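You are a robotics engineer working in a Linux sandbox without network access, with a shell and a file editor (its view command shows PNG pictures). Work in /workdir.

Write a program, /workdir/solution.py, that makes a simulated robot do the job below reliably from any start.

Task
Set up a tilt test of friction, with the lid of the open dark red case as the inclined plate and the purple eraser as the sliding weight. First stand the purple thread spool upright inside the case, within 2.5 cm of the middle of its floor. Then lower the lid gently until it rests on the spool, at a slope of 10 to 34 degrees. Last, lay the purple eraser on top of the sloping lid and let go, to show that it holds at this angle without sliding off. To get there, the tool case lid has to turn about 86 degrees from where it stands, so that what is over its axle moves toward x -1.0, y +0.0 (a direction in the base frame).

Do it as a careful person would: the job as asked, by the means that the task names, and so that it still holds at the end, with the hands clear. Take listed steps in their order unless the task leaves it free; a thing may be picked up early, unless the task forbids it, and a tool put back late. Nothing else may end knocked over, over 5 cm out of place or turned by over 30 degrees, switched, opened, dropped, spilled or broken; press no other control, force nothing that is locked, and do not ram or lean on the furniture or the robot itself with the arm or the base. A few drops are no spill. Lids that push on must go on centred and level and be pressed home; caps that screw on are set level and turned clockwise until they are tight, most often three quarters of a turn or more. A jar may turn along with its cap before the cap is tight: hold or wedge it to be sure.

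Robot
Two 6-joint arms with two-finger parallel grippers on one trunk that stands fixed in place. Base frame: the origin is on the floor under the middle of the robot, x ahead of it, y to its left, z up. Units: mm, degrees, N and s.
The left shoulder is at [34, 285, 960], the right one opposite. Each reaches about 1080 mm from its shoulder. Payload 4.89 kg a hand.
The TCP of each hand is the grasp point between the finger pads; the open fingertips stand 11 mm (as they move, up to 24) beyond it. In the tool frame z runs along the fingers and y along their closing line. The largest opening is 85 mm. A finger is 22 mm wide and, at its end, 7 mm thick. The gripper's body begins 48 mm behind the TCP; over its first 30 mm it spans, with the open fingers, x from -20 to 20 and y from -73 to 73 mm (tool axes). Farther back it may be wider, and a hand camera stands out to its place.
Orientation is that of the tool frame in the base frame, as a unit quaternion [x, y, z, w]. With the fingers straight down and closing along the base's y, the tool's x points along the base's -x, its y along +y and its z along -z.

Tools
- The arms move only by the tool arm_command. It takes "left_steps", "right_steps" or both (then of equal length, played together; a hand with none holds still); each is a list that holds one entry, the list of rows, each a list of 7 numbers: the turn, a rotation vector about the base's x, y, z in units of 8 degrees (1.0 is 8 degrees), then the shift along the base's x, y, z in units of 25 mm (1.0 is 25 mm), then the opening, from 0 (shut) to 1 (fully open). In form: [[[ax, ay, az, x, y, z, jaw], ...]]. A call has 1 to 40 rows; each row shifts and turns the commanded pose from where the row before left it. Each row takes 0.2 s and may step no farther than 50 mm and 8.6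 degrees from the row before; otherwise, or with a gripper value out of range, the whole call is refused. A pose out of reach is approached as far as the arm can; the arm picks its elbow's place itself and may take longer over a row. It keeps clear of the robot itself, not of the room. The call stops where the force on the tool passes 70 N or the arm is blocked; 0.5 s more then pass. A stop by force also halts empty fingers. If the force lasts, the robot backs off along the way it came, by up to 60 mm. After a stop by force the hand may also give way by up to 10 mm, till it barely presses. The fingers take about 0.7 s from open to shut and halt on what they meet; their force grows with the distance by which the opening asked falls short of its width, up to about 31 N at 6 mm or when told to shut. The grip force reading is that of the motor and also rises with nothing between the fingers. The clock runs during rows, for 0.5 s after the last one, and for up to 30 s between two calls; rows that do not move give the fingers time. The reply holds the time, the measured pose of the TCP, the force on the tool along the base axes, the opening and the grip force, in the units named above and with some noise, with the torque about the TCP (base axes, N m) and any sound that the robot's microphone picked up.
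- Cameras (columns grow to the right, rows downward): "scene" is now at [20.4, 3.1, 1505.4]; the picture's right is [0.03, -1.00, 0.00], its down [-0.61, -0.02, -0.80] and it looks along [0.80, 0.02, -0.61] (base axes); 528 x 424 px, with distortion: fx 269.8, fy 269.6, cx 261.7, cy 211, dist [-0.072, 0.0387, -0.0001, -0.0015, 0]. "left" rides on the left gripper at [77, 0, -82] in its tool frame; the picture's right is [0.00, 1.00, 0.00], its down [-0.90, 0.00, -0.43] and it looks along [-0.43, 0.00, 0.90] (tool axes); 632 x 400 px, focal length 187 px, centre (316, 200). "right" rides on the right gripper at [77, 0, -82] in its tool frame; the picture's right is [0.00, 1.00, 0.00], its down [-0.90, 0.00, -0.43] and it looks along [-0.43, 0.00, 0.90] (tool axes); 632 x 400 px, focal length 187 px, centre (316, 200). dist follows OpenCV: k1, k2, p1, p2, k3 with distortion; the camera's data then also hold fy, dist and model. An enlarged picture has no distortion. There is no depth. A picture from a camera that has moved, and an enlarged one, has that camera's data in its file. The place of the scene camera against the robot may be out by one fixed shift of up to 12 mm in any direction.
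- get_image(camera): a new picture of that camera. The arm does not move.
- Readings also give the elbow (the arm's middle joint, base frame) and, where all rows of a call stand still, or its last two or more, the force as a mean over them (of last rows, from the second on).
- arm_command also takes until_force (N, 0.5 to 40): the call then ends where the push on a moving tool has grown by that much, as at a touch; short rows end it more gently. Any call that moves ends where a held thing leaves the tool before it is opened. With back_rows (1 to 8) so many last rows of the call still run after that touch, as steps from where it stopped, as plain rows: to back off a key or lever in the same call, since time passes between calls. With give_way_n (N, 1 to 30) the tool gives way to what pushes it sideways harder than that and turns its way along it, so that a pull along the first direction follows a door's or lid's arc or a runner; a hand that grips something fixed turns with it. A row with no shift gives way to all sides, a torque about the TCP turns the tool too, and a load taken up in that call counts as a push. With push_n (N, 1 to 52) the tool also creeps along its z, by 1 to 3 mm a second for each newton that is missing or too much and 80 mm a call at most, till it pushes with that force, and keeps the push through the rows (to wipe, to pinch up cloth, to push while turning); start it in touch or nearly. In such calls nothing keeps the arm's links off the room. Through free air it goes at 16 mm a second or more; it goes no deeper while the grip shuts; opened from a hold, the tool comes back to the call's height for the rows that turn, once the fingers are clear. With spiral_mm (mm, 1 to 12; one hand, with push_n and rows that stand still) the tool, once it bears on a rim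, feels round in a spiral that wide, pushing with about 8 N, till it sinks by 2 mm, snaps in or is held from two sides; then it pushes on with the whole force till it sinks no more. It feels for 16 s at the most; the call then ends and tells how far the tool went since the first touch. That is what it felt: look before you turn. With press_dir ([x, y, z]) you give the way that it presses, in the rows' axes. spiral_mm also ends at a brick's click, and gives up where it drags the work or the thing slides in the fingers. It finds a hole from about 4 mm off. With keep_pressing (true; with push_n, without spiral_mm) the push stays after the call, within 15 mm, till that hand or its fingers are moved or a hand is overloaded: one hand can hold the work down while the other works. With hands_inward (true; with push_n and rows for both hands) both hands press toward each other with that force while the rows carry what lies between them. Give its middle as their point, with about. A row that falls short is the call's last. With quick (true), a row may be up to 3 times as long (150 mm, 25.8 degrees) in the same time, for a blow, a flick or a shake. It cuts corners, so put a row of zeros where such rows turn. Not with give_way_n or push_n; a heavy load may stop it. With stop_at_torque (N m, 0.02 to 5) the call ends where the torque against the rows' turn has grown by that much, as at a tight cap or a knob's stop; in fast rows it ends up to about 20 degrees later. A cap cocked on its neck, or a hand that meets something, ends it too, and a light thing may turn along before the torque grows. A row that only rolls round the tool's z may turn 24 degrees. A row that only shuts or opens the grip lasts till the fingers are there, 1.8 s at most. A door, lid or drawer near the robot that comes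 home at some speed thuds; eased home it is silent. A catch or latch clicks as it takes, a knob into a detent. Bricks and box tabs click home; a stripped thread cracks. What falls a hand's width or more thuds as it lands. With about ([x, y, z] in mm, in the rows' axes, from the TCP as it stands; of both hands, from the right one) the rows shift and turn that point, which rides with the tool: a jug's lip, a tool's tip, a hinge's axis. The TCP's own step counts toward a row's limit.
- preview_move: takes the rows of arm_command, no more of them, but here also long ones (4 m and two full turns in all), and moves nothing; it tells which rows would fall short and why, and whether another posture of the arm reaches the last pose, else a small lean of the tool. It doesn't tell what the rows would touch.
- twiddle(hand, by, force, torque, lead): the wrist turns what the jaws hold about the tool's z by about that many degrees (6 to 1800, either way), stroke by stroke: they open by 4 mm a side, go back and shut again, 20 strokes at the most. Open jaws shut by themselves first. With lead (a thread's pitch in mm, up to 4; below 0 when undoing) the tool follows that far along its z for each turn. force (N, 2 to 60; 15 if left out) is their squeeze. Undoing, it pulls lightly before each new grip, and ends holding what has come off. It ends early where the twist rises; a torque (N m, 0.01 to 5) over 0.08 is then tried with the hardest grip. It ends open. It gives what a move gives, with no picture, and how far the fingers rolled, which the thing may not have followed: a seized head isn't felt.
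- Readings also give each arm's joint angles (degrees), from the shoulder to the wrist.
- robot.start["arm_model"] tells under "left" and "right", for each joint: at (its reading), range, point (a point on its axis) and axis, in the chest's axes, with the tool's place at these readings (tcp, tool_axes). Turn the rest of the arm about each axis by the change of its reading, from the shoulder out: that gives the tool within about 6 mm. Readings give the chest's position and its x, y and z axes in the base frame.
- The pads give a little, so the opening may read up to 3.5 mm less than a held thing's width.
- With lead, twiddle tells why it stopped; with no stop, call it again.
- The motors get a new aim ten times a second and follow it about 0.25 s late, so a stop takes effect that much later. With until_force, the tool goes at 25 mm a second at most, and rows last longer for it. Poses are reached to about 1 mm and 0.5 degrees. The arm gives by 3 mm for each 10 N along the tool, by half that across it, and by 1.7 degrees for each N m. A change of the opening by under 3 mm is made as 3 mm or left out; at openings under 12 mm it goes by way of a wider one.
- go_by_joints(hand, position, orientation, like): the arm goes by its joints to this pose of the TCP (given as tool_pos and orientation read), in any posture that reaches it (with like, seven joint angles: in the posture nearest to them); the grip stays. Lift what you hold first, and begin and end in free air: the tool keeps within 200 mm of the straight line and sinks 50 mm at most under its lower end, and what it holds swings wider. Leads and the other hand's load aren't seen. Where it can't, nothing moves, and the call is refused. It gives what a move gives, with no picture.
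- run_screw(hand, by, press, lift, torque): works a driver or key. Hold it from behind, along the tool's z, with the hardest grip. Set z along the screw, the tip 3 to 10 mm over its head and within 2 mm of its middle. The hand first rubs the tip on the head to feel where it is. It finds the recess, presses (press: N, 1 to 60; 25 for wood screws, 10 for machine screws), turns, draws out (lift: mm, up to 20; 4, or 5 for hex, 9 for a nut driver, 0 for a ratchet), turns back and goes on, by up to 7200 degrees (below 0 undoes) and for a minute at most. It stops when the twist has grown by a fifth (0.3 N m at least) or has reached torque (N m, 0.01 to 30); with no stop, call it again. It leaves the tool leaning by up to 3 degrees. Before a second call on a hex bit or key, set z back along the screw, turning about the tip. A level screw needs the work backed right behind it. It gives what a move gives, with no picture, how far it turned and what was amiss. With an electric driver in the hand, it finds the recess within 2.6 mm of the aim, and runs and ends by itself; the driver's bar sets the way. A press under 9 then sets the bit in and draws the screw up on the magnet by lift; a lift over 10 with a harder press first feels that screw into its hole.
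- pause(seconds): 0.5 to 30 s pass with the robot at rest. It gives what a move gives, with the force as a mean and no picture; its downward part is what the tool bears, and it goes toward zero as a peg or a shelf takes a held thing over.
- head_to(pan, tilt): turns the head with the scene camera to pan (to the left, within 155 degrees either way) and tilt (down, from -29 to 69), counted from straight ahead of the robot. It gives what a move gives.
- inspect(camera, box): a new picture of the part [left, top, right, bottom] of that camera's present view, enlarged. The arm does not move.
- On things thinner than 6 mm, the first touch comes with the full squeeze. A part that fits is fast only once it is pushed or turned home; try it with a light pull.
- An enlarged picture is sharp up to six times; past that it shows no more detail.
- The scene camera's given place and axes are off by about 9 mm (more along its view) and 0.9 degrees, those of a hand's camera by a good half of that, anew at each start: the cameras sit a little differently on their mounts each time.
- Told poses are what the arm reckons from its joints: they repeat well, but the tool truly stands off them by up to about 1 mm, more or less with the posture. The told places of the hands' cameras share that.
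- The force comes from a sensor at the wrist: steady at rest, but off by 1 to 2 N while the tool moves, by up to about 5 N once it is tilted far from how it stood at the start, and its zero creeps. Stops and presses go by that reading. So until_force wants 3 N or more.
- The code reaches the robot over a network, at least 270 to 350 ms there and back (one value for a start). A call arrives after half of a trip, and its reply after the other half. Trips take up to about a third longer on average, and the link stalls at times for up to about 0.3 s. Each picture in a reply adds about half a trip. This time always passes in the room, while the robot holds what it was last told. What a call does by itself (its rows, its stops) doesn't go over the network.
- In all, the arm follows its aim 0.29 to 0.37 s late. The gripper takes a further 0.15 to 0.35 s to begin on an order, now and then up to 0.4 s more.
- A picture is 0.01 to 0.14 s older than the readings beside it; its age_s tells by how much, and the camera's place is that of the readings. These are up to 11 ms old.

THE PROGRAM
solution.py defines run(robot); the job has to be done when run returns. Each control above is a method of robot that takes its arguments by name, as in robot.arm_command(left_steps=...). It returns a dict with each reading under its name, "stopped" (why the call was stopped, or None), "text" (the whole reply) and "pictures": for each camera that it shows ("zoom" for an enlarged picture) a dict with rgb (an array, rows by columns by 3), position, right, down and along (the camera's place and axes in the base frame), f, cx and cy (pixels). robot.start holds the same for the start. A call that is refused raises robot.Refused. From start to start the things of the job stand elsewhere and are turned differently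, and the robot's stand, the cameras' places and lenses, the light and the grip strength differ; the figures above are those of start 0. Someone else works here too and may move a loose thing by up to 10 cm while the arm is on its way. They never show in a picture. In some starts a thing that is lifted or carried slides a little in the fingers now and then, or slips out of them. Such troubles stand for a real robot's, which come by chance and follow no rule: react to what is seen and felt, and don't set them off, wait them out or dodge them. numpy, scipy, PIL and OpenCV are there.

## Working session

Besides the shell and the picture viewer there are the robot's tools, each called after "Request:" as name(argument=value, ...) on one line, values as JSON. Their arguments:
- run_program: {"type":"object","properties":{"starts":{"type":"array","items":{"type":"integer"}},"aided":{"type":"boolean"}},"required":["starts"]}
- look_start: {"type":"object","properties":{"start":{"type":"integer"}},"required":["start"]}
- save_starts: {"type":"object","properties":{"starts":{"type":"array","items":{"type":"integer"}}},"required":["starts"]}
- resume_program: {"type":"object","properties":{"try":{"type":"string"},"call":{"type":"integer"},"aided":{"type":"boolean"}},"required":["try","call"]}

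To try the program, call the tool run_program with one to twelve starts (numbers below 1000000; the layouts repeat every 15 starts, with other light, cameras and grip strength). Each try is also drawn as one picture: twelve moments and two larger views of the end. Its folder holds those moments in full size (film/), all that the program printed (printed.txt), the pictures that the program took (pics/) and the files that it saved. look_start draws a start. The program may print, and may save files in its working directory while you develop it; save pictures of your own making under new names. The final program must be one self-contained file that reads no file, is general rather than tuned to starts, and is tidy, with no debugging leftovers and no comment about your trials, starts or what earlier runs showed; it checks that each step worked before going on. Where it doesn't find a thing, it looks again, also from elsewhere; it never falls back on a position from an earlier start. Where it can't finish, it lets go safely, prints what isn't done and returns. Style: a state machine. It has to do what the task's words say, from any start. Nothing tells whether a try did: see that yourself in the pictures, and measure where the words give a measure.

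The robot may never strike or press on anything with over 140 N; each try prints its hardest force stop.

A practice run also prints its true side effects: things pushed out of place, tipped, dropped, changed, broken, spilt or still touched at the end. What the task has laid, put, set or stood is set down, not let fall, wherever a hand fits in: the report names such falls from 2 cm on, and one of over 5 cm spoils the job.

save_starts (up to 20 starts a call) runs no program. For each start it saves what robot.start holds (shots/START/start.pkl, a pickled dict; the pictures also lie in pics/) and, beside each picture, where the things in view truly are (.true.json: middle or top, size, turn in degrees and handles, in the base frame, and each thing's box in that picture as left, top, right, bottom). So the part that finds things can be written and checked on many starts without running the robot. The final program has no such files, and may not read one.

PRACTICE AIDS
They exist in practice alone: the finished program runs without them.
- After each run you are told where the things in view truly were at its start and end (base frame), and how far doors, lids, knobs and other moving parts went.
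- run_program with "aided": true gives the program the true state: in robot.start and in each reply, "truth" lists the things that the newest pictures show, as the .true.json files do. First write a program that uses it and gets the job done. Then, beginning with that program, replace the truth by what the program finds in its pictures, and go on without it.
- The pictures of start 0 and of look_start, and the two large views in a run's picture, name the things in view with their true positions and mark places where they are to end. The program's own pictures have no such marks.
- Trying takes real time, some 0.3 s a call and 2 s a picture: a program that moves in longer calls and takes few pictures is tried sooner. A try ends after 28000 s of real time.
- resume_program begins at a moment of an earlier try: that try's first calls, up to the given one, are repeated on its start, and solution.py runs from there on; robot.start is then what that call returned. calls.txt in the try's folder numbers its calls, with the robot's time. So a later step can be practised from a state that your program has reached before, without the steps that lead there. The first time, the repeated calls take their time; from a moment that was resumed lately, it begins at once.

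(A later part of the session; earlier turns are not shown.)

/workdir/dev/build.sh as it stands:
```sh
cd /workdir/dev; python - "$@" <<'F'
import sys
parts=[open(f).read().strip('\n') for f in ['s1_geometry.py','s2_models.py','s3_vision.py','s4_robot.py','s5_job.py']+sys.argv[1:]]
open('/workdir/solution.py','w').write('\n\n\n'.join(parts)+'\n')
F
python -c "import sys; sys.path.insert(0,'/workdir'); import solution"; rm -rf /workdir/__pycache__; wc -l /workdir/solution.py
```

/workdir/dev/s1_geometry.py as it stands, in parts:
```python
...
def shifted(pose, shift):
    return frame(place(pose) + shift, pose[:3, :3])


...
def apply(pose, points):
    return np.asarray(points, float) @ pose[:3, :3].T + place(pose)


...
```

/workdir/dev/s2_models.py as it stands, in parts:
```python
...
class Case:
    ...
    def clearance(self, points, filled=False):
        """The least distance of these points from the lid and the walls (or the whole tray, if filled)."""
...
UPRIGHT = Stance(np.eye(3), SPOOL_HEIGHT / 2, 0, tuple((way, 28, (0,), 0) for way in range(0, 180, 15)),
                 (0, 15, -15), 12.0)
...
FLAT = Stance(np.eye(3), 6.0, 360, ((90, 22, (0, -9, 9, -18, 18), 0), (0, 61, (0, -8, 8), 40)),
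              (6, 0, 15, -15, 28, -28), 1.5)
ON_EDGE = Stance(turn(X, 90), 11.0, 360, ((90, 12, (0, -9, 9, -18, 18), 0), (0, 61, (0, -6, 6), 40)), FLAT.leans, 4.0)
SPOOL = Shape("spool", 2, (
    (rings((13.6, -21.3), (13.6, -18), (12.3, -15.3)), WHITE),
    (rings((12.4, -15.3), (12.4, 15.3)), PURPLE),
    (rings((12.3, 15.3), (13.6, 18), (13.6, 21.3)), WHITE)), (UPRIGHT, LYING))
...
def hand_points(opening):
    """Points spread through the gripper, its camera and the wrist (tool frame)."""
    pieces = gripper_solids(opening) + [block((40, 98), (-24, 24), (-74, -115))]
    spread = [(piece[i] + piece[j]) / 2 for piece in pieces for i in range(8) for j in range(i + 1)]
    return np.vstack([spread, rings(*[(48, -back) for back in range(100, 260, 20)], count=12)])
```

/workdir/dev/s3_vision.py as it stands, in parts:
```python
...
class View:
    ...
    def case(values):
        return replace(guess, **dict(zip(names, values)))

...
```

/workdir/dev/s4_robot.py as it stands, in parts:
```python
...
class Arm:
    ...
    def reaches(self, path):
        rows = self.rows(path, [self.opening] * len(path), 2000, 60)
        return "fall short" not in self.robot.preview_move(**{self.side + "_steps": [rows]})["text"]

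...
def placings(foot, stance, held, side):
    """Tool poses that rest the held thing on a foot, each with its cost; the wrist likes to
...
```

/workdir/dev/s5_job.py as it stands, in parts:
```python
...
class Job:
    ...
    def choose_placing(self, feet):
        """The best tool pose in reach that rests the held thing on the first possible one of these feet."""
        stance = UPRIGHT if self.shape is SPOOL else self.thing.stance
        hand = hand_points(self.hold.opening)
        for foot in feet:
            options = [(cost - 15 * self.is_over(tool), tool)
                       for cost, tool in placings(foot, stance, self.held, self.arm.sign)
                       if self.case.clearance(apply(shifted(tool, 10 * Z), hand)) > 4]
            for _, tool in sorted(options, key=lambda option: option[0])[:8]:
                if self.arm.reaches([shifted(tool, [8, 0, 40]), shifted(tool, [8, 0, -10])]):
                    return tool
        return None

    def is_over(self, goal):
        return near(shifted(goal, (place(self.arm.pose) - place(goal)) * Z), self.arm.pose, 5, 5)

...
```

Request:
run_program(starts=[0,11,14], aided=true)

```text
start 0: the program ran to its end; ended at 164 s after 126 calls; force stops 0; side effects: none; picture: runs/009_start0/film.png
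truly, at the start (base frame, mm): thread spool middle [650.0, -307.0, 781.0], turned -127.0 degrees; tool case top [828.0, -51.0, 763.0], turned -90.0 degrees; tool case lid middle [954.0, -51.0, 864.0], turned to 108.0 degrees (shut 0.0, open 108.0); eraser middle [642.0, 216.0, 766.0], turned 123.0 degrees
truly, at the end (base frame, mm): thread spool middle [838.0, -65.0, 784.0], turned -122.0 degrees; tool case lid middle [830.0, -51.0, 811.0], turned to 11.9 degrees (shut 0.0, open 108.0); eraser middle [823.0, -25.0, 821.0], turned 164.0 degrees
truly, parts that move: tool case lid turns from 0 (shut) to 108 (open) degrees: 108 at the start, 11.8 to 108 on the way, 11.9 at the end; glue gun switch turns from -12 (shut) to 12 (open) degrees: -12 at the start, -12 to -12 on the way, -12 at the end; album cover turns from 0 (shut) to 255 (open) degrees: 24.8 at the start, 24.8 to 24.8 on the way, 24.8 at the end; striped album page turns from 0 (shut) to 255 (open) degrees: 9.2 at the start, 9.2 to 9.2 on the way, 9.2 at the end; flowered album page turns from 0 (shut) to 255 (open) degrees: 9.6 at the start, 9.6 to 9.6 on the way, 9.6 at the end; dotted album page turns from 0 (shut) to 255 (open) degrees: 2.8 at the start, 2.8 to 2.8 on the way, 2.8 at the end; desk lamp head turns from 0 (shut) to 50 (open) degrees: 0 at the start, 0 to 0 on the way, 0 at the end
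Done: the eraser holds on the lid at 12 degrees.

start 11: the program ran to its end; ended at 140 s after 75 calls; force stops 0; side effects: none; picture: runs/009_start11/film.png
truly, at the start (base frame, mm): thread spool middle [567.0, -258.0, 781.0], turned 85.0 degrees; tool case top [728.0, 0.0, 763.0], turned -90.0 degrees; tool case lid middle [854.0, -1.0, 864.0], turned to 108.0 degrees (shut 0.0, open 108.0); eraser middle [630.0, 212.0, 766.0], turned -173.0 degrees; pen middle [685.0, -81.0, 768.0], turned -92.0 degrees; eraser middle [723.0, -106.0, 769.0], turned -85.0 degrees; pen middle [768.0, -81.0, 768.0], turned 88.0 degrees; tool case middle [730.0, 0.0, 773.0], turned -90.0 degrees
truly, at the end (base frame, mm): thread spool middle [736.0, -13.0, 784.0], turned 84.0 degrees; tool case top [728.0, 0.0, 763.0], turned -90.0 degrees; tool case lid middle [730.0, -1.0, 810.0], turned to 11.5 degrees (shut 0.0, open 108.0); eraser middle [733.0, -1.0, 819.0], turned -180.0 degrees; large tulle bow middle [894.0, -425.0, 956.0], its own corners [[885.0, -482.0, 947.0], [893.0, -412.0, 978.0], [890.0, -396.0, 924.0], [900.0, -372.0, 932.0]], 33% lying open; small tulle bow middle [883.0, -515.0, 969.0], its own corners [[877.0, -490.0, 995.0], [878.0, -511.0, 999.0], [874.0, -535.0, 995.0], [879.0, -480.0, 987.0]], 23% lying open; album cover middle [879.0, -470.0, 860.0], turned to 24.8 degrees (shut 0.0, open 255.0); eraser middle [723.0, -106.0, 769.0], turned -85.0 degrees; pen middle [685.0, -81.0, 768.0], turned -92.0 degrees
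truly, parts that move: tool case lid turns from 0 (shut) to 108 (open) degrees: 108 at the start, 11.5 to 108 on the way, 11.5 at the end; album cover turns from 0 (shut) to 255 (open) degrees: 24.8 at the start, 24.8 to 24.8 on the way, 24.8 at the end; glue gun switch turns from -12 (shut) to 12 (open) degrees: -12 at the start, -12 to -12 on the way, -12 at the end; glue gun trigger turns from 0 (shut) to 20 (open) degrees: -0 at the start, -0 to -0 on the way, -0 at the end; striped album page turns from 0 (shut) to 255 (open) degrees: 9.2 at the start, 9.2 to 9.2 on the way, 9.2 at the end; flowered album page turns from 0 (shut) to 255 (open) degrees: 9.6 at the start, 9.6 to 9.6 on the way, 9.6 at the end; large tulle bow knot turns from 0 (shut) to 188 (open) degrees: 0 at the start, 0 to 0 on the way, 0 at the end; dotted album page turns from 0 (shut) to 255 (open) degrees: 2.8 at the start, 2.8 to 2.8 on the way, 2.8 at the end
Done: the eraser holds on the lid at 12 degrees.

start 14: the program ran to its end; ended at 157 s after 84 calls; force stops 0; side effects: none; picture: runs/009_start14/film.png
truly, at the start (base frame, mm): thread spool middle [666.0, -354.0, 781.0], turned -159.0 degrees; tool case top [728.0, -1.0, 763.0], turned -90.0 degrees; tool case lid middle [854.0, -1.0, 864.0], turned to 108.0 degrees (shut 0.0, open 108.0); eraser middle [559.0, 247.0, 766.0], turned -121.0 degrees; window frame middle [804.0, 305.0, 761.0], turned -93.0 degrees; powdered tag middle [788.0, 465.0, 761.0], turned -4.0 degrees; bone folder middle [758.0, 76.0, 766.0], turned -92.0 degrees; paper rose middle [879.0, 433.0, 768.0], turned 110.0 degrees; window backing middle [912.0, 305.0, 761.0], turned -88.0 degrees; glue gun switch middle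 [805.0, 630.0, 857.0], turned to -12.0 degrees (shut -12.0, open 12.0); paper rose middle [900.0, 418.0, 768.0], turned -90.0 degrees; paper rose middle [887.0, 458.0, 768.0], turned 60.0 degrees; rose dish middle [900.0, 440.0, 773.0], turned -90.0 degrees
truly, at the end (base frame, mm): thread spool middle [736.0, -16.0, 784.0], turned -158.0 degrees; tool case top [728.0, -1.0, 763.0], turned -90.0 degrees; tool case lid middle [730.0, -1.0, 810.0], turned to 11.5 degrees (shut 0.0, open 108.0); eraser middle [732.0, -2.0, 819.0], turned 180.0 degrees; window frame middle [804.0, 305.0, 761.0], turned -93.0 degrees; powdered tag middle [788.0, 465.0, 761.0], turned -4.0 degrees; glue gun switch middle [805.0, 630.0, 857.0], turned to -12.0 degrees (shut -12.0, open 12.0); paper rose middle [879.0, 433.0, 768.0], turned 110.0 degrees; paper rose middle [900.0, 418.0, 768.0], turned -90.0 degrees; paper rose middle [887.0, 458.0, 768.0], turned 60.0 degrees; rose dish middle [900.0, 440.0, 773.0], turned -90.0 degrees; window backing middle [912.0, 305.0, 761.0], turned -88.0 degrees; bone folder middle [758.0, 76.0, 766.0], turned -92.0 degrees; paper rose middle [921.0, 433.0, 768.0], turned -40.0 degrees
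truly, parts that move: tool case lid turns from 0 (shut) to 108 (open) degrees: 108 at the start, 11.4 to 108 on the way, 11.5 at the end; glue gun switch turns from -12 (shut) to 12 (open) degrees: -12 at the start, -12 to -12 on the way, -12 at the end; album cover turns from 0 (shut) to 255 (open) degrees: 24.8 at the start, 24.8 to 24.8 on the way, 24.8 at the end; striped album page turns from 0 (shut) to 255 (open) degrees: 9.2 at the start, 9.2 to 9.2 on the way, 9.2 at the end; flowered album page turns from 0 (shut) to 255 (open) degrees: 9.6 at the start, 9.6 to 9.6 on the way, 9.6 at the end; dotted album page turns from 0 (shut) to 255 (open) degrees: 2.8 at the start, 2.8 to 2.8 on the way, 2.8 at the end; desk lamp head turns from 0 (shut) to 50 (open) degrees: 0 at the start, 0 to 0 on the way, 0 at the end
Done: the eraser holds on the lid at 12 degrees.
```

```bash
cd /workdir/runs && sed -n '/^REACH_LID/,$p' 009_start0/out.txt | grep -v "pic \|preview" | sed 's/array//g; s/np.float64//' | cut -c1-150; grep -c preview 009_start0/out.txt; grep preview 009_start0/out.txt | head -2
```

```text
REACH_LID
      right 19 t 64.5 [937.5, -144.8, 972.5] F [-0.4, 0.2, -0.3] w 48.0  
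    find_things ([(([839.3, -66.8, 785.4]), 'floor', 0, 0, 0.79)], ([839.0, -65.0, 784.0], -122.0, 0, None))
    fit_case (([829.8, -54.8, 760.9,  -0.1, 107.1]), ([828.0, -51.0, 763.0], -90.0, None, None), 108.0)
REACH_LID
      right 4 t 67.8 [948.0, -144.0, 966.7] F [-0.5, -0.4, -0.3] w 48.0  
    find_things ([(([839.2, -66.5, 785.4]), 'floor', 0, 0, 0.81)], ([839.0, -65.0, 784.0], -122.0, 0, None))
    fit_case (([829.6, -54.5, 760.9,  -0.1, 107.3]), ([828.0, -51.0, 763.0], -90.0, None, None), 108.0)
LOWER_LID
      right 10 t 71.9 [965.7, -144.3, 925.0] F [-0.2, 0.3, -0.4] w 48.0  
      right 20 t 77.0 [886.5, -144.0, 952.4] F [-0.4, 0.4, -0.5] w 25.2  
      right 20 t 82.0 [802.3, -143.9, 918.7] F [-1.0, 0.0, -0.5] w 25.2  
      right 20 t 87.0 [753.2, -144.1, 846.1] F [-1.3, 0.3, -1.4] w 28.3  
      right 20 t 91.0 [745.7, -143.0, 822.8] F [-0.9, 0.4, 1.3] w 28.3 stopped in row 16 (right hand): the force on the tool changed by as much as was
      right 7 t 93.4 [705.4, -142.4, 847.2] F [-0.4, 0.6, -0.7] w 28.1  
CHECK_LID
      right 23 t 99.0 [736.9, -52.5, 950.5] F [-0.2, -0.4, -0.6] w 85.2  
    fit_case (([826.6, -50.9, 760.9,  -0.1,  12. ]), ([828.0, -51.0, 763.0], -90.0, None, None), 12.0)
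FIND
      right 18 t 104.2 [502.8, -340.8, 1161.8] F [0.9, 0.4, 0.3] w 85.2  
    find_things ([], ([642.0, 216.0, 766.0], 123.0, 0, None))
    find_things ([(([654.7, 207.6, 766.9]), 'table', 0, 123, 0.92)], ([642.0, 216.0, 766.0], 123.0, 0, None))
APPROACH
      left 15 t 109.3 [599.5, 207.1, 882.5] F [-0.5, 0.0, -0.2] w 85.2  
    find_things ([(([640.7, 214.8, 766.9]), 'table', 0, 123, 0.93)], ([642.0, 216.0, 766.0], 123.0, 0, None))
AIM
      left 12 t 113.7 [636.9, 221.1, 847.0] F [-0.1, 0.2, 0.2] w 42.5  
    find_things ([(([641.5, 214.9, 766.9]), 'table', 0, 123, 0.94)], ([642.0, 216.0, 766.0], 123.0, 0, None))
GRASP
      left 12 t 118.1 [640.0, 216.6, 788.7] F [0.5, 0.2, 0.1] w 42.5  
    find_things ([(([641.8, 215. , 766.9]), 'table', 0, 123, 0.93)], ([642.0, 216.0, 766.0], 123.0, 0, None))
      left 2 t 120.8 [640.0, 216.5, 788.7] F [0.3, 0.1, 0.1] w 22.1  
CARRY
      left 24 t 132.2 [815.9, 4.4, 867.2] F [-1.0, 0.2, -0.1] w 22.1  
    fit_held (([-0. , -0.2, 27.3]), (0.2), ([813. ,   4.1, 840.1]), ([812.0, 4.0, 842.0], 179.0, 11, None))
    fit_case (([827.1, -50. , 760.9,  -0.3,  11.3]), ([828.0, -51.0, 763.0], -90.0, None, None), 12.0)
CARRY
      left 4 t 141.6 [825.5, -24.1, 866.3] F [-1.2, 1.1, -0.5] w 22.1  
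    fit_held (([ 0. , -0.2, 26.8]), (0.1), ([822.9, -24.9, 839.7]), ([822.0, -25.0, 841.0], 165.0, 11, None))
    fit_case (([827.9, -50.8, 760.9,  -0.4,  11.5]), ([828.0, -51.0, 763.0], -90.0, None, None), 12.0)
SET_DOWN
      left 2 t 147.0 [826.7, -24.9, 857.0] F [-0.9, 0.2, 0.0] w 22.1  
      left 15 t 150.1 [826.6, -24.7, 846.8] F [0.1, 0.1, 1.4] w 22.1 stopped in row 11 (left hand): the force on the tool changed by as much as was as
    fit_held (([ 0. , -0.2, 26.7]), (0.1), ([824. , -25.6, 820.2]), ([823.0, -25.0, 822.0], 164.0, 11, None))
      left 2 t 152.4 [826.5, -24.6, 846.9] F [-0.7, 0.5, 0.3] w 42.0  
      left 4 t 154.2 [830.9, -22.3, 899.4] F [-0.8, 0.6, -0.4] w 42.0  
CHECK_ERASER
    find_things ([(([822.8, -26.1, 821.4]), 'lid', 0, 164, 0.92)], ([823.0, -25.0, 821.0], 164.0, 12, None))
      left 22 t 163.1 [527.0, 340.7, 1176.4] F [-0.2, 0.0, 0.0] w 85.2  
    find_things ([(([858.5, -43.6, 814.2]), 'lid', 0, 163, 0.82)], ([823.0, -25.0, 821.0], 164.0, 12, None))
42
      preview left hand would fall short: row 2, 3 (row 2: joint 3 at its end (1 is at the shoulder); short by 26.
      preview left hand would fall short: row 1, 2 (row 1: joint 3 at its end (1 is at the shoulder); short by 24.
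```

View /workdir/runs/009_start0/film.png

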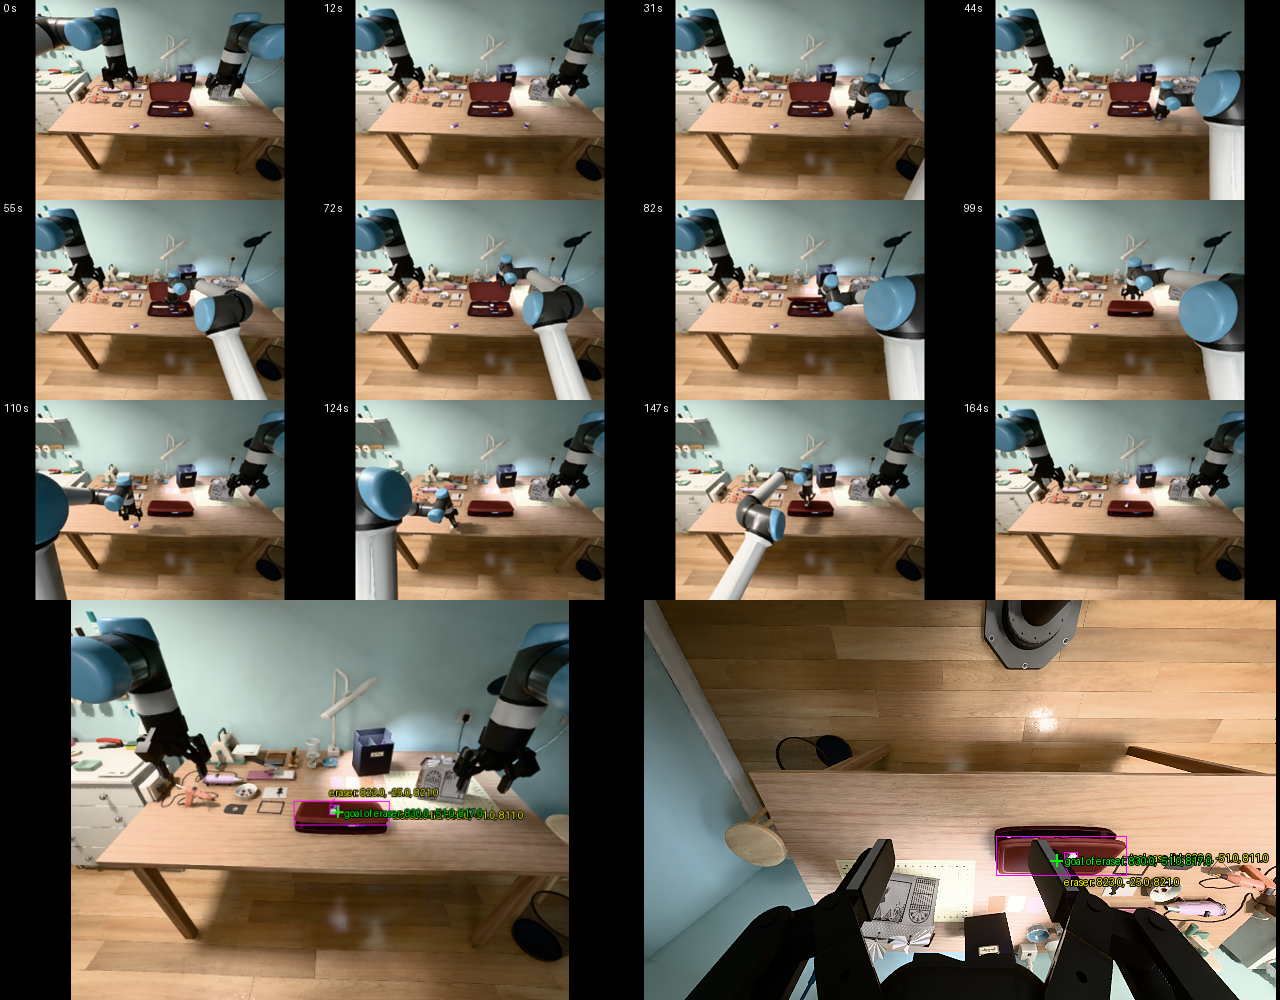

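```bash
cd /workdir/dev && python - <<'E'
s=open('s2_models.py').read()
s=s.replace("(6, 0, 15, -15, 28, -28), 1.5)","(13, 0, -13, 28, -28), 1.5)")
open('s2_models.py','w').write(s)
s=open('s5_job.py').read()
a=s.index('        """The best tool pose in reach'); b=s.index("    def is_over")
s=s[:a]+'''        """The best tool pose in reach that rests the held thing on one of these feet, the earlier the better."""
        stance = UPRIGHT if self.shape is SPOOL else self.thing.stance
        hand = hand_points(self.hold.opening)
        options = [(cost + 20 * rank - 30 * self.is_over(tool), tool) for rank, foot in enumerate(feet)
                   for cost, tool in placings(foot, stance, self.held, self.arm.sign)
                   if self.case.clearance(apply(shifted(tool, 10 * Z), hand)) > 4]
        for _, tool in sorted(options, key=lambda option: option[0])[:30]:
            if self.arm.reaches([shifted(tool, [4, 0, 40]), shifted(tool, [4, 0, -10])]):
                return tool
        return None

'''+s[b:]
open('s5_job.py','w').write(s)
E
bash build.sh tracing.py
```

```text
1191 /workdir/solution.py
```

Request:
run_program(starts=[0,5,12,31,32,33,34,36], aided=true)

```text
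start 0: the program ran to its end; ended at 159 s after 85 calls; force stops 0; side effects: none; picture: runs/010_start0/film.png
truly, at the start (base frame, mm): thread spool middle [650.0, -307.0, 781.0], turned -127.0 degrees; tool case top [828.0, -51.0, 763.0], turned -90.0 degrees; tool case lid middle [954.0, -51.0, 864.0], turned to 108.0 degrees (shut 0.0, open 108.0); eraser middle [642.0, 216.0, 766.0], turned 123.0 degrees
truly, at the end (base frame, mm): thread spool middle [838.0, -65.0, 784.0], turned -129.0 degrees; tool case lid middle [830.0, -51.0, 811.0], turned to 11.8 degrees (shut 0.0, open 108.0); eraser middle [832.0, -51.0, 819.0], turned 180.0 degrees
truly, parts that move: tool case lid turns from 0 (shut) to 108 (open) degrees: 108 at the start, 11.8 to 108 on the way, 11.8 at the end; glue gun switch turns from -12 (shut) to 12 (open) degrees: -12 at the start, -12 to -12 on the way, -12 at the end; album cover turns from 0 (shut) to 255 (open) degrees: 24.8 at the start, 24.8 to 24.8 on the way, 24.8 at the end; striped album page turns from 0 (shut) to 255 (open) degrees: 9.2 at the start, 9.2 to 9.2 on the way, 9.2 at the end; flowered album page turns from 0 (shut) to 255 (open) degrees: 9.6 at the start, 9.6 to 9.6 on the way, 9.6 at the end; dotted album page turns from 0 (shut) to 255 (open) degrees: 2.8 at the start, 2.8 to 2.8 on the way, 2.8 at the end; desk lamp head turns from 0 (shut) to 50 (open) degrees: 0 at the start, 0 to 0 on the way, 0 at the end; glue gun trigger turns from 0 (shut) to 20 (open) degrees: -0 at the start, -0 to -0 on the way, -0 at the end
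Done: the eraser holds on the lid at 12 degrees.

start 5: the program ran to its end; ended at 149 s after 79 calls; force stops 0; side effects: none; picture: runs/010_start5/film.png
truly, at the start (base frame, mm): thread spool middle [610.0, -313.0, 781.0], turned -70.0 degrees; tool case top [778.0, -1.0, 763.0], turned -90.0 degrees; tool case lid middle [904.0, -1.0, 864.0], turned to 108.0 degrees (shut 0.0, open 108.0); eraser middle [626.0, 208.0, 766.0], turned -83.0 degrees; large tulle bow middle [944.0, -425.0, 956.0], its own corners [[935.0, -483.0, 947.0], [943.0, -413.0, 978.0], [940.0, -396.0, 924.0], [950.0, -372.0, 932.0]], 33% lying open; small tulle bow middle [933.0, -515.0, 969.0], its own corners [[927.0, -491.0, 995.0], [928.0, -511.0, 999.0], [924.0, -536.0, 995.0], [929.0, -480.0, 987.0]], 23% lying open; album cover middle [929.0, -470.0, 860.0], turned to 24.8 degrees (shut 0.0, open 255.0); eraser middle [773.0, -107.0, 769.0], turned -85.0 degrees; pen middle [735.0, -82.0, 768.0], turned -92.0 degrees; striped album page middle [960.0, -471.0, 847.0], turned to 9.2 degrees (shut 0.0, open 255.0)
truly, at the end (base frame, mm): thread spool middle [786.0, -15.0, 784.0], turned -64.0 degrees; tool case top [778.0, -1.0, 763.0], turned -90.0 degrees; tool case lid middle [780.0, -1.0, 810.0], turned to 11.5 degrees (shut 0.0, open 108.0); eraser middle [783.0, -1.0, 818.0], turned 0.0 degrees; large tulle bow middle [944.0, -425.0, 956.0], its own corners [[935.0, -483.0, 947.0], [943.0, -413.0, 978.0], [940.0, -396.0, 924.0], [950.0, -372.0, 932.0]], 33% lying open; small tulle bow middle [933.0, -515.0, 969.0], its own corners [[927.0, -491.0, 995.0], [928.0, -511.0, 999.0], [924.0, -536.0, 995.0], [929.0, -480.0, 987.0]], 23%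 lying open; album cover middle [929.0, -470.0, 860.0], turned to 24.8 degrees (shut 0.0, open 255.0); eraser middle [773.0, -107.0, 769.0], turned -85.0 degrees; pen middle [735.0, -82.0, 768.0], turned -92.0 degrees; striped album page middle [960.0, -471.0, 847.0], turned to 9.2 degrees (shut 0.0, open 255.0); flowered album page middle [965.0, -475.0, 850.0], turned to 9.6 degrees (shut 0.0, open 255.0)
truly, parts that move: tool case lid turns from 0 (shut) to 108 (open) degrees: 108 at the start, 11.5 to 108 on the way, 11.5 at the end; album cover turns from 0 (shut) to 255 (open) degrees: 24.8 at the start, 24.8 to 24.8 on the way, 24.8 at the end; striped album page turns from 0 (shut) to 255 (open) degrees: 9.2 at the start, 9.2 to 9.2 on the way, 9.2 at the end; flowered album page turns from 0 (shut) to 255 (open) degrees: 9.6 at the start, 9.6 to 9.6 on the way, 9.6 at the end; glue gun switch turns from -12 (shut) to 12 (open) degrees: -12 at the start, -12 to -12 on the way, -12 at the end; dotted album page turns from 0 (shut) to 255 (open) degrees: 2.8 at the start, 2.8 to 2.8 on the way, 2.8 at the end; desk lamp head turns from 0 (shut) to 50 (open) degrees: 0 at the start, 0 to 0 on the way, 0 at the end
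Done: the eraser holds on the lid at 12 degrees.

start 12: the program ran to its end; ended at 138 s after 75 calls; force stops 0; side effects: none; picture: runs/010_start12/film.png
truly, at the start (base frame, mm): thread spool middle [771.0, -288.0, 781.0], turned 58.0 degrees; tool case top [778.0, -1.0, 763.0], turned -90.0 degrees; tool case lid middle [904.0, -1.0, 864.0], turned to 108.0 degrees (shut 0.0, open 108.0); eraser middle [617.0, 186.0, 766.0], turned 2.0 degrees; large tulle bow middle [944.0, -425.0, 956.0], its own corners [[935.0, -483.0, 947.0], [943.0, -413.0, 978.0], [940.0, -396.0, 924.0], [950.0, -372.0, 932.0]], 33% lying open; pen middle [735.0, -82.0, 768.0], turned -92.0 degrees; eraser middle [773.0, -107.0, 769.0], turned -85.0 degrees; small tulle bow middle [933.0, -515.0, 969.0], its own corners [[927.0, -491.0, 995.0], [928.0, -511.0, 999.0], [924.0, -536.0, 995.0], [929.0, -480.0, 987.0]], 23% lying open; pen middle [818.0, -82.0, 768.0], turned 88.0 degrees
truly, at the end (base frame, mm): thread spool middle [787.0, -16.0, 784.0], turned 63.0 degrees; tool case top [778.0, -1.0, 763.0], turned -90.0 degrees; tool case lid middle [780.0, -1.0, 811.0], turned to 11.7 degrees (shut 0.0, open 108.0); eraser middle [785.0, 0.0, 818.0], turned 0.0 degrees; large tulle bow middle [944.0, -425.0, 956.0], its own corners [[935.0, -483.0, 947.0], [943.0, -413.0, 978.0], [940.0, -396.0, 924.0], [950.0, -372.0, 932.0]], 33% lying open; small tulle bow middle [933.0, -515.0, 969.0], its own corners [[927.0, -491.0, 995.0], [928.0, -511.0, 999.0], [924.0, -536.0, 995.0], [929.0, -480.0, 987.0]], 23% lying open; album cover middle [929.0, -470.0, 860.0], turned to 24.8 degrees (shut 0.0, open 255.0); eraser middle [773.0, -107.0, 769.0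], turned -85.0 degrees
truly, parts that move: tool case lid turns from 0 (shut) to 108 (open) degrees: 108 at the start, 11.7 to 108 on the way, 11.7 at the end; album cover turns from 0 (shut) to 255 (open) degrees: 24.8 at the start, 24.8 to 24.8 on the way, 24.8 at the end; glue gun switch turns from -12 (shut) to 12 (open) degrees: -12 at the start, -12 to -12 on the way, -12 at the end; glue gun trigger turns from 0 (shut) to 20 (open) degrees: -0 at the start, -0 to -0 on the way, -0 at the end; striped album page turns from 0 (shut) to 255 (open) degrees: 9.2 at the start, 9.2 to 9.2 on the way, 9.2 at the end; flowered album page turns from 0 (shut) to 255 (open) degrees: 9.6 at the start, 9.6 to 9.6 on the way, 9.6 at the end; large tulle bow knot turns from 0 (shut) to 188 (open) degrees: 0 at the start, 0 to 0 on the way, 0 at the end; dotted album page turns from 0 (shut) to 255 (open) degrees: 2.8 at the start, 2.8 to 2.8 on the way, 2.8 at the end
Done: the eraser holds on the lid at 12 degrees.

start 31: the program ran to its end; ended at 171 s after 95 calls; force stops 0; side effects: none; picture: runs/010_start31/film.png
truly, at the start (base frame, mm): thread spool middle [665.0, -245.0, 781.0], turned -86.0 degrees; tool case top [778.0, 0.0, 763.0], turned -90.0 degrees; tool case lid middle [904.0, -1.0, 864.0], turned to 108.0 degrees (shut 0.0, open 108.0); eraser middle [646.0, 260.0, 766.0], turned 115.0 degrees; bone folder middle [808.0, 76.0, 766.0], turned -92.0 degrees; window frame middle [854.0, 305.0, 761.0], turned -93.0 degrees
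truly, at the end (base frame, mm): thread spool middle [787.0, -16.0, 784.0], turned -82.0 degrees; tool case top [778.0, 0.0, 763.0], turned -90.0 degrees; tool case lid middle [780.0, -1.0, 811.0], turned to 11.7 degrees (shut 0.0, open 108.0); eraser middle [784.0, 1.0, 818.0], turned -180.0 degrees; window frame middle [854.0, 305.0, 761.0], turned -93.0 degrees; powdered tag middle [838.0, 465.0, 761.0], turned -4.0 degrees
truly, parts that move: tool case lid turns from 0 (shut) to 108 (open) degrees: 108 at the start, 11.7 to 108 on the way, 11.7 at the end; glue gun switch turns from -12 (shut) to 12 (open) degrees: -12 at the start, -12 to -12 on the way, -12 at the end; glue gun trigger turns from 0 (shut) to 20 (open) degrees: -0 at the start, -0 to -0 on the way, -0 at the end; album cover turns from 0 (shut) to 255 (open) degrees: 24.8 at the start, 24.8 to 24.8 on the way, 24.8 at the end; striped album page turns from 0 (shut) to 255 (open) degrees: 9.2 at the start, 9.2 to 9.2 on the way, 9.2 at the end; flowered album page turns from 0 (shut) to 255 (open) degrees: 9.6 at the start, 9.6 to 9.6 on the way, 9.6 at the end; dotted album page turns from 0 (shut) to 255 (open) degrees: 2.8 at the start, 2.8 to 2.8 on the way, 2.8 at the end; desk lamp head turns from 0 (shut) to 50 (open) degrees: 0 at the start, 0 to 0 on the way, 0 at the end
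Done: the eraser holds on the lid at 12 degrees.

start 32: the program ran to its end; ended at 136 s after 75 calls; force stops 0; side effects: none; picture: runs/010_start32/film.png
truly, at the start (base frame, mm): thread spool middle [646.0, -266.0, 781.0], turned 34.0 degrees; tool case top [778.0, -1.0, 763.0], turned -90.0 degrees; tool case lid middle [904.0, -1.0, 864.0], turned to 108.0 degrees (shut 0.0, open 108.0); eraser middle [731.0, 287.0, 766.0], turned -11.0 degrees
truly, at the end (base frame, mm): thread spool middle [788.0, -15.0, 784.0], turned 36.0 degrees; tool case top [778.0, -1.0, 763.0], turned -90.0 degrees; tool case lid middle [780.0, -1.0, 811.0], turned to 11.9 degrees (shut 0.0, open 108.0); eraser middle [784.0, 0.0, 819.0], turned 0.0 degrees
truly, parts that move: tool case lid turns from 0 (shut) to 108 (open) degrees: 108 at the start, 11.8 to 108 on the way, 11.9 at the end; glue gun switch turns from -12 (shut) to 12 (open) degrees: -12 at the start, -12 to -12 on the way, -12 at the end; glue gun trigger turns from 0 (shut) to 20 (open) degrees: -0 at the start, -0 to -0 on the way, -0 at the end; album cover turns from 0 (shut) to 255 (open) degrees: 24.8 at the start, 24.8 to 24.8 on the way, 24.8 at the end; striped album page turns from 0 (shut) to 255 (open) degrees: 9.2 at the start, 9.2 to 9.2 on the way, 9.2 at the end; flowered album page turns from 0 (shut) to 255 (open) degrees: 9.6 at the start, 9.6 to 9.6 on the way, 9.6 at the end; dotted album page turns from 0 (shut) to 255 (open) degrees: 2.8 at the start, 2.8 to 2.8 on the way, 2.8 at the end; desk lamp head turns from 0 (shut) to 50 (open) degrees: 0 at the start, 0 to 0 on the way, 0 at the end
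Done: the eraser holds on the lid at 12 degrees.

start 33: the program ran to its end; ended at 67 s after 40 calls; force stops 0; side effects: tool case was pushed out of place; picture: runs/010_start33/film.png
truly, at the start (base frame, mm): thread spool middle [603.0, -320.0, 781.0], turned -98.0 degrees; tool case top [778.0, -51.0, 763.0], turned -90.0 degrees; tool case lid middle [904.0, -51.0, 864.0], turned to 108.0 degrees (shut 0.0, open 108.0); eraser middle [585.0, 208.0, 766.0], turned -63.0 degrees; window frame middle [854.0, 255.0, 761.0], turned -93.0 degrees; bone folder middle [808.0, 26.0, 766.0], turned -92.0 degrees
truly, at the end (base frame, mm): thread spool middle [877.0, -39.0, 784.0], turned -93.0 degrees; tool case top [867.0, -26.0, 763.0], turned -82.0 degrees; tool case lid middle [992.0, -10.0, 864.0], turned to 108.0 degrees (shut 0.0, open 108.0); eraser middle [585.0, 208.0, 766.0], turned -63.0 degrees; powdered tag middle [838.0, 415.0, 761.0], turned -4.0 degrees; glue gun switch middle [855.0, 580.0, 857.0], turned to -12.0 degrees (shut -12.0, open 12.0); window frame middle [854.0, 255.0, 761.0], turned -93.0 degrees
truly, parts that move: tool case lid turns from 0 (shut) to 108 (open) degrees: 108 at the start, 108 to 108 on the way, 108 at the end; glue gun switch turns from -12 (shut) to 12 (open) degrees: -12 at the start, -12 to -12 on the way, -12 at the end; album cover turns from 0 (shut) to 255 (open) degrees: 24.8 at the start, 24.8 to 24.8 on the way, 24.8 at the end; striped album page turns from 0 (shut) to 255 (open) degrees: 9.2 at the start, 9.2 to 9.2 on the way, 9.2 at the end; flowered album page turns from 0 (shut) to 255 (open) degrees: 9.6 at the start, 9.6 to 9.6 on the way, 9.6 at the end
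Not done: lower the lid onto the spool; lay the eraser on the lid.

start 34: the program ran to its end; ended at 149 s after 84 calls; force stops 0; side effects: none; picture: runs/010_start34/film.png
truly, at the start (base frame, mm): thread spool middle [622.0, -254.0, 781.0], turned -179.0 degrees; tool case top [728.0, -1.0, 763.0], turned -90.0 degrees; tool case lid middle [854.0, -1.0, 864.0], turned to 108.0 degrees (shut 0.0, open 108.0); eraser middle [545.0, 201.0, 766.0], turned 176.0 degrees; large tulle bow middle [894.0, -425.0, 956.0], its own corners [[885.0, -483.0, 947.0], [893.0, -413.0, 978.0], [890.0, -396.0, 924.0], [900.0, -372.0, 932.0]], 33% lying open; small tulle bow middle [883.0, -515.0, 969.0], its own corners [[877.0, -491.0, 995.0], [878.0, -511.0, 999.0], [874.0, -536.0, 995.0], [879.0, -480.0, 987.0]], 23% lying open; bone folder middle [758.0, 76.0, 766.0], turned -92.0 degrees; tool case middle [730.0, 0.0, 773.0], turned -90.0 degrees; eraser middle [723.0, -107.0, 769.0], turned -85.0 degrees; album cover middle [879.0, -470.0, 860.0], turned to 24.8 degrees (shut 0.0, open 255.0); pen middle [685.0, -82.0, 768.0], turned -92.0 degrees; pen middle [768.0, -82.0, 768.0], turned 88.0 degrees
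truly, at the end (base frame, mm): thread spool middle [737.0, -14.0, 784.0], turned 178.0 degrees; tool case top [728.0, -1.0, 763.0], turned -90.0 degrees; tool case lid middle [730.0, -1.0, 811.0], turned to 11.7 degrees (shut 0.0, open 108.0); eraser middle [734.0, -2.0, 818.0], turned 179.0 degrees; large tulle bow middle [894.0, -425.0, 956.0], its own corners [[885.0, -483.0, 947.0], [893.0, -413.0, 978.0], [890.0, -396.0, 924.0], [900.0, -372.0, 932.0]], 33% lying open; small tulle bow middle [883.0, -515.0, 969.0], its own corners [[877.0, -491.0, 995.0], [878.0, -511.0, 999.0], [874.0, -536.0, 995.0], [879.0, -480.0, 987.0]], 23% lying open; album cover middle [879.0, -470.0, 860.0], turned to 24.8 degrees (shut 0.0, open 255.0); striped album page middle [910.0, -471.0, 847.0], turned to 9.2 degrees (shut 0.0, open 255.0); flowered album page middle [915.0, -475.0, 850.0], turned to 9.6 degrees (shut 0.0, open 255.0); window frame middle [804.0, 305.0, 761.0], turned -93.0 degrees; powdered tag middle [788.0, 465.0, 761.0], turned -4.0 degrees; dotted album page middle [933.0, -477.0, 850.0], turned to 2.8 degrees (shut 0.0, open 255.0); eraser middle [723.0, -107.0, 769.0], turned -85.0 degrees; mini album middle [931.0, -478.0, 866.0], turned -90.0 degrees
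truly, parts that move: tool case lid turns from 0 (shut) to 108 (open) degrees: 108 at the start, 11.6 to 108 on the way, 11.7 at the end; album cover turns from 0 (shut) to 255 (open) degrees: 24.8 at the start, 24.8 to 24.8 on the way, 24.8 at the end; striped album page turns from 0 (shut) to 255 (open) degrees: 9.2 at the start, 9.2 to 9.2 on the way, 9.2 at the end; flowered album page turns from 0 (shut) to 255 (open) degrees: 9.6 at the start, 9.6 to 9.6 on the way, 9.6 at the end; dotted album page turns from 0 (shut) to 255 (open) degrees: 2.8 at the start, 2.8 to 2.8 on the way, 2.8 at the end; glue gun switch turns from -12 (shut) to 12 (open) degrees: -12 at the start, -12 to -12 on the way, -12 at the end; large tulle bow knot turns from 0 (shut) to 188 (open) degrees: 0 at the start, 0 to 0 on the way, 0 at the end; desk lamp head turns from 0 (shut) to 50 (open) degrees: 0 at the start, 0 to 0 on the way, 0 at the end
Done: the eraser holds on the lid at 12 degrees.

start 36: the program ran to its end; ended at 138 s after 75 calls; force stops 0; side effects: none; picture: runs/010_start36/film.png
truly, at the start (base frame, mm): thread spool middle [636.0, -303.0, 781.0], turned -144.0 degrees; tool case top [778.0, -51.0, 763.0], turned -90.0 degrees; tool case lid middle [904.0, -51.0, 864.0], turned to 108.0 degrees (shut 0.0, open 108.0); eraser middle [683.0, 211.0, 766.0], turned 61.0 degrees; pen middle [735.0, -132.0, 768.0], turned -92.0 degrees; large tulle bow middle [944.0, -475.0, 956.0], its own corners [[935.0, -533.0, 947.0], [943.0, -463.0, 978.0], [940.0, -446.0, 924.0], [950.0, -422.0, 932.0]], 33% lying open; eraser middle [773.0, -157.0, 769.0], turned -85.0 degrees
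truly, at the end (base frame, mm): thread spool middle [788.0, -65.0, 784.0], turned -141.0 degrees; tool case top [778.0, -51.0, 763.0], turned -90.0 degrees; tool case lid middle [780.0, -51.0, 811.0], turned to 12.0 degrees (shut 0.0, open 108.0); eraser middle [785.0, -51.0, 819.0], turned 0.0 degrees; large tulle bow middle [944.0, -475.0, 956.0], its own corners [[935.0, -533.0, 947.0], [943.0, -463.0, 978.0], [940.0, -446.0, 924.0], [950.0, -422.0, 932.0]], 33% lying open; pen middle [735.0, -132.0, 768.0], turned -92.0 degrees
truly, parts that move: tool case lid turns from 0 (shut) to 108 (open) degrees: 108 at the start, 11.9 to 108 on the way, 12 at the end; glue gun switch turns from -12 (shut) to 12 (open) degrees: -12 at the start, -12 to -12 on the way, -12 at the end; album cover turns from 0 (shut) to 255 (open) degrees: 24.8 at the start, 24.8 to 24.8 on the way, 24.8 at the end; striped album page turns from 0 (shut) to 255 (open) degrees: 9.2 at the start, 9.2 to 9.2 on the way, 9.2 at the end; flowered album page turns from 0 (shut) to 255 (open) degrees: 9.6 at the start, 9.6 to 9.6 on the way, 9.6 at the end; dotted album page turns from 0 (shut) to 255 (open) degrees: 2.8 at the start, 2.8 to 2.8 on the way, 2.8 at the end; desk lamp head turns from 0 (shut) to 50 (open) degrees: 0 at the start, 0 to 0 on the way, 0 at the end
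Done: the eraser holds on the lid at 12 degrees.
```

```bash
cd /workdir/runs && cat 010_start33/out.txt | grep -v "pic " | sed 's/array//g; s/np.float64//' | cut -c1-170; grep "!!" 010_*/out.txt
```

```text
SURVEY
      left 3 t 1.5 [625.1, 340.3, 1117.8] F [-0.4, -0.2, -0.2] w 85.1  
      right 2 t 2.9 [491.8, -340.0, 1187.5] F [-0.4, -0.1, -1.3] w 85.1  
    fit_case (([783.4, -55. , 795.2,   0.4, 109.4]), ([778.0, -51.0, 763.0], -90.0, None, None), 108.0)
CALIBRATE
      left 11 t 7.2 [567.0, 274.8, 924.5] F [0.2, 0.7, 0.0] w 85.1  
    fit_mount [-0.4 -1.3  0.3]
      left 11 t 11.1 [626.0, 340.3, 1116.8] F [-0.1, -0.2, -0.2] w 85.1  
      right 13 t 14.7 [568.1, -385.1, 925.7] F [-0.1, 0.0, 0.3] w 85.1  
    fit_mount [ 1.5 -0.8  7.2]
MEASURE_CASE
      right 15 t 19.3 [692.8, -55.1, 985.7] F [0.6, -0.8, -0.4] w 85.1  
    fit_case (([777.1, -51.4, 759.5,  -0.1, 109.4]), ([778.0, -51.0, 763.0], -90.0, None, None), 108.0)
    choose_spool_spot [ 10. -13.]
FIND
      right 17 t 24.3 [493.0, -339.7, 1187.7] F [0.8, -0.1, 0.2] w 85.1  
    find_things ([(([ 639.3, -336.1,  781. ]), 'table', 0, 0, 0.9)], ([603.0, -320.0, 781.0], -98.0, 0, None))
APPROACH
      right 14 t 28.8 [584.1, -336.8, 896.0] F [0.5, -0.5, -0.2] w 85.1  
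    find_things ([(([ 602.5, -320.1,  781. ]), 'table', 0, 0, 0.87)], ([603.0, -320.0, 781.0], -98.0, 0, None))
AIM
      right 5 t 32.1 [602.6, -319.7, 854.7] F [0.2, -0.8, -0.3] w 48.0  
    find_things ([(([ 602.8, -320.2,  781. ]), 'table', 0, 0, 0.85)], ([603.0, -320.0, 781.0], -98.0, 0, None))
GRASP
      right 12 t 36.5 [602.6, -319.5, 795.6] F [1.0, 0.0, 0.1] w 48.3  
    find_things ([(([ 603.2, -320. ,  781. ]), 'table', 0, 0, 0.94)], ([603.0, -320.0, 781.0], -98.0, 0, None))
      right 2 t 39.2 [602.5, -319.6, 794.9] F [0.3, 0.1, 0.5] w 27.2  
CARRY
      right 24 t 45.4 [787.6, -64.4, 830.7] F [-1.5, -1.7, 0.1] w 27.5  
    fit_held (([11.5, -0.6, 39.7]), (12.9), ([776.2, -65.2, 791. ]), ([775.0, -65.0, 793.0], -99.0, 14, None))
    fit_case (([867. , -25.6, 759.5,   7.8, 109.4]), ([867.0, -26.0, 763.0], -82.0, None, None), 108.0)
CARRY
      right 10 t 50.2 [880.9, -36.8, 857.6] F [-0.2, -0.1, -0.1] w 27.5  
    fit_held (([11.5, -0.9, 40.2]), (2.0), ([878.5, -38. , 815.9]), ([877.0, -38.0, 818.0], -92.0, 2, None))
    fit_case (([866.9, -26.5, 759.5,   7.7, 109.4]), ([867.0, -26.0, 763.0], -82.0, None, None), 108.0)
SET_DOWN
      right 5 t 53.5 [880.0, -36.1, 834.2] F [1.2, 0.0, -0.2] w 27.5  
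      right 14 t 56.3 [879.7, -37.1, 824.3] F [0.4, -0.2, 1.4] w 27.5 stopped in row 10 (right hand): the force on the tool changed by as much as was asked; the 
    fit_held (([11.6, -0.8, 40. ]), (-0.2), ([878.9, -38. , 782.7]), ([877.0, -38.0, 785.0], -92.0, 1, None))
      right 2 t 58.7 [879.7, -37.1, 824.4] F [0.2, -0.3, 0.5] w 48.3  
      right 5 t 60.7 [864.4, -39.5, 882.4] F [0.2, 0.0, -0.3] w 48.3  
CHECK_SPOOL
    find_things ([(([877. , -38.5, 784. ]), 'floor', 0, 8, 0.86)], ([877.0, -39.0, 784.0], -93.0, 0, None))
REACH_LID
      preview right hand would fall short: row 2 (row 2: joint 3 at its end (1 is at the shoulder); short by 30.0 
  !! the lid is out of reach
GIVE_UP
      right 22 t 67.0 [492.0, -339.0, 1188.0] F [0.7, -0.6, -0.2] w 85.1  
010_start0/out.txt:  !! the spool wasn't caught
010_start31/out.txt:  !! the eraser slipped out of the fingers
010_start31/out.txt:  !! the eraser wasn't caught
010_start33/out.txt:  !! the lid is out of reach
010_start34/out.txt:  !! the spool wasn't caught
```

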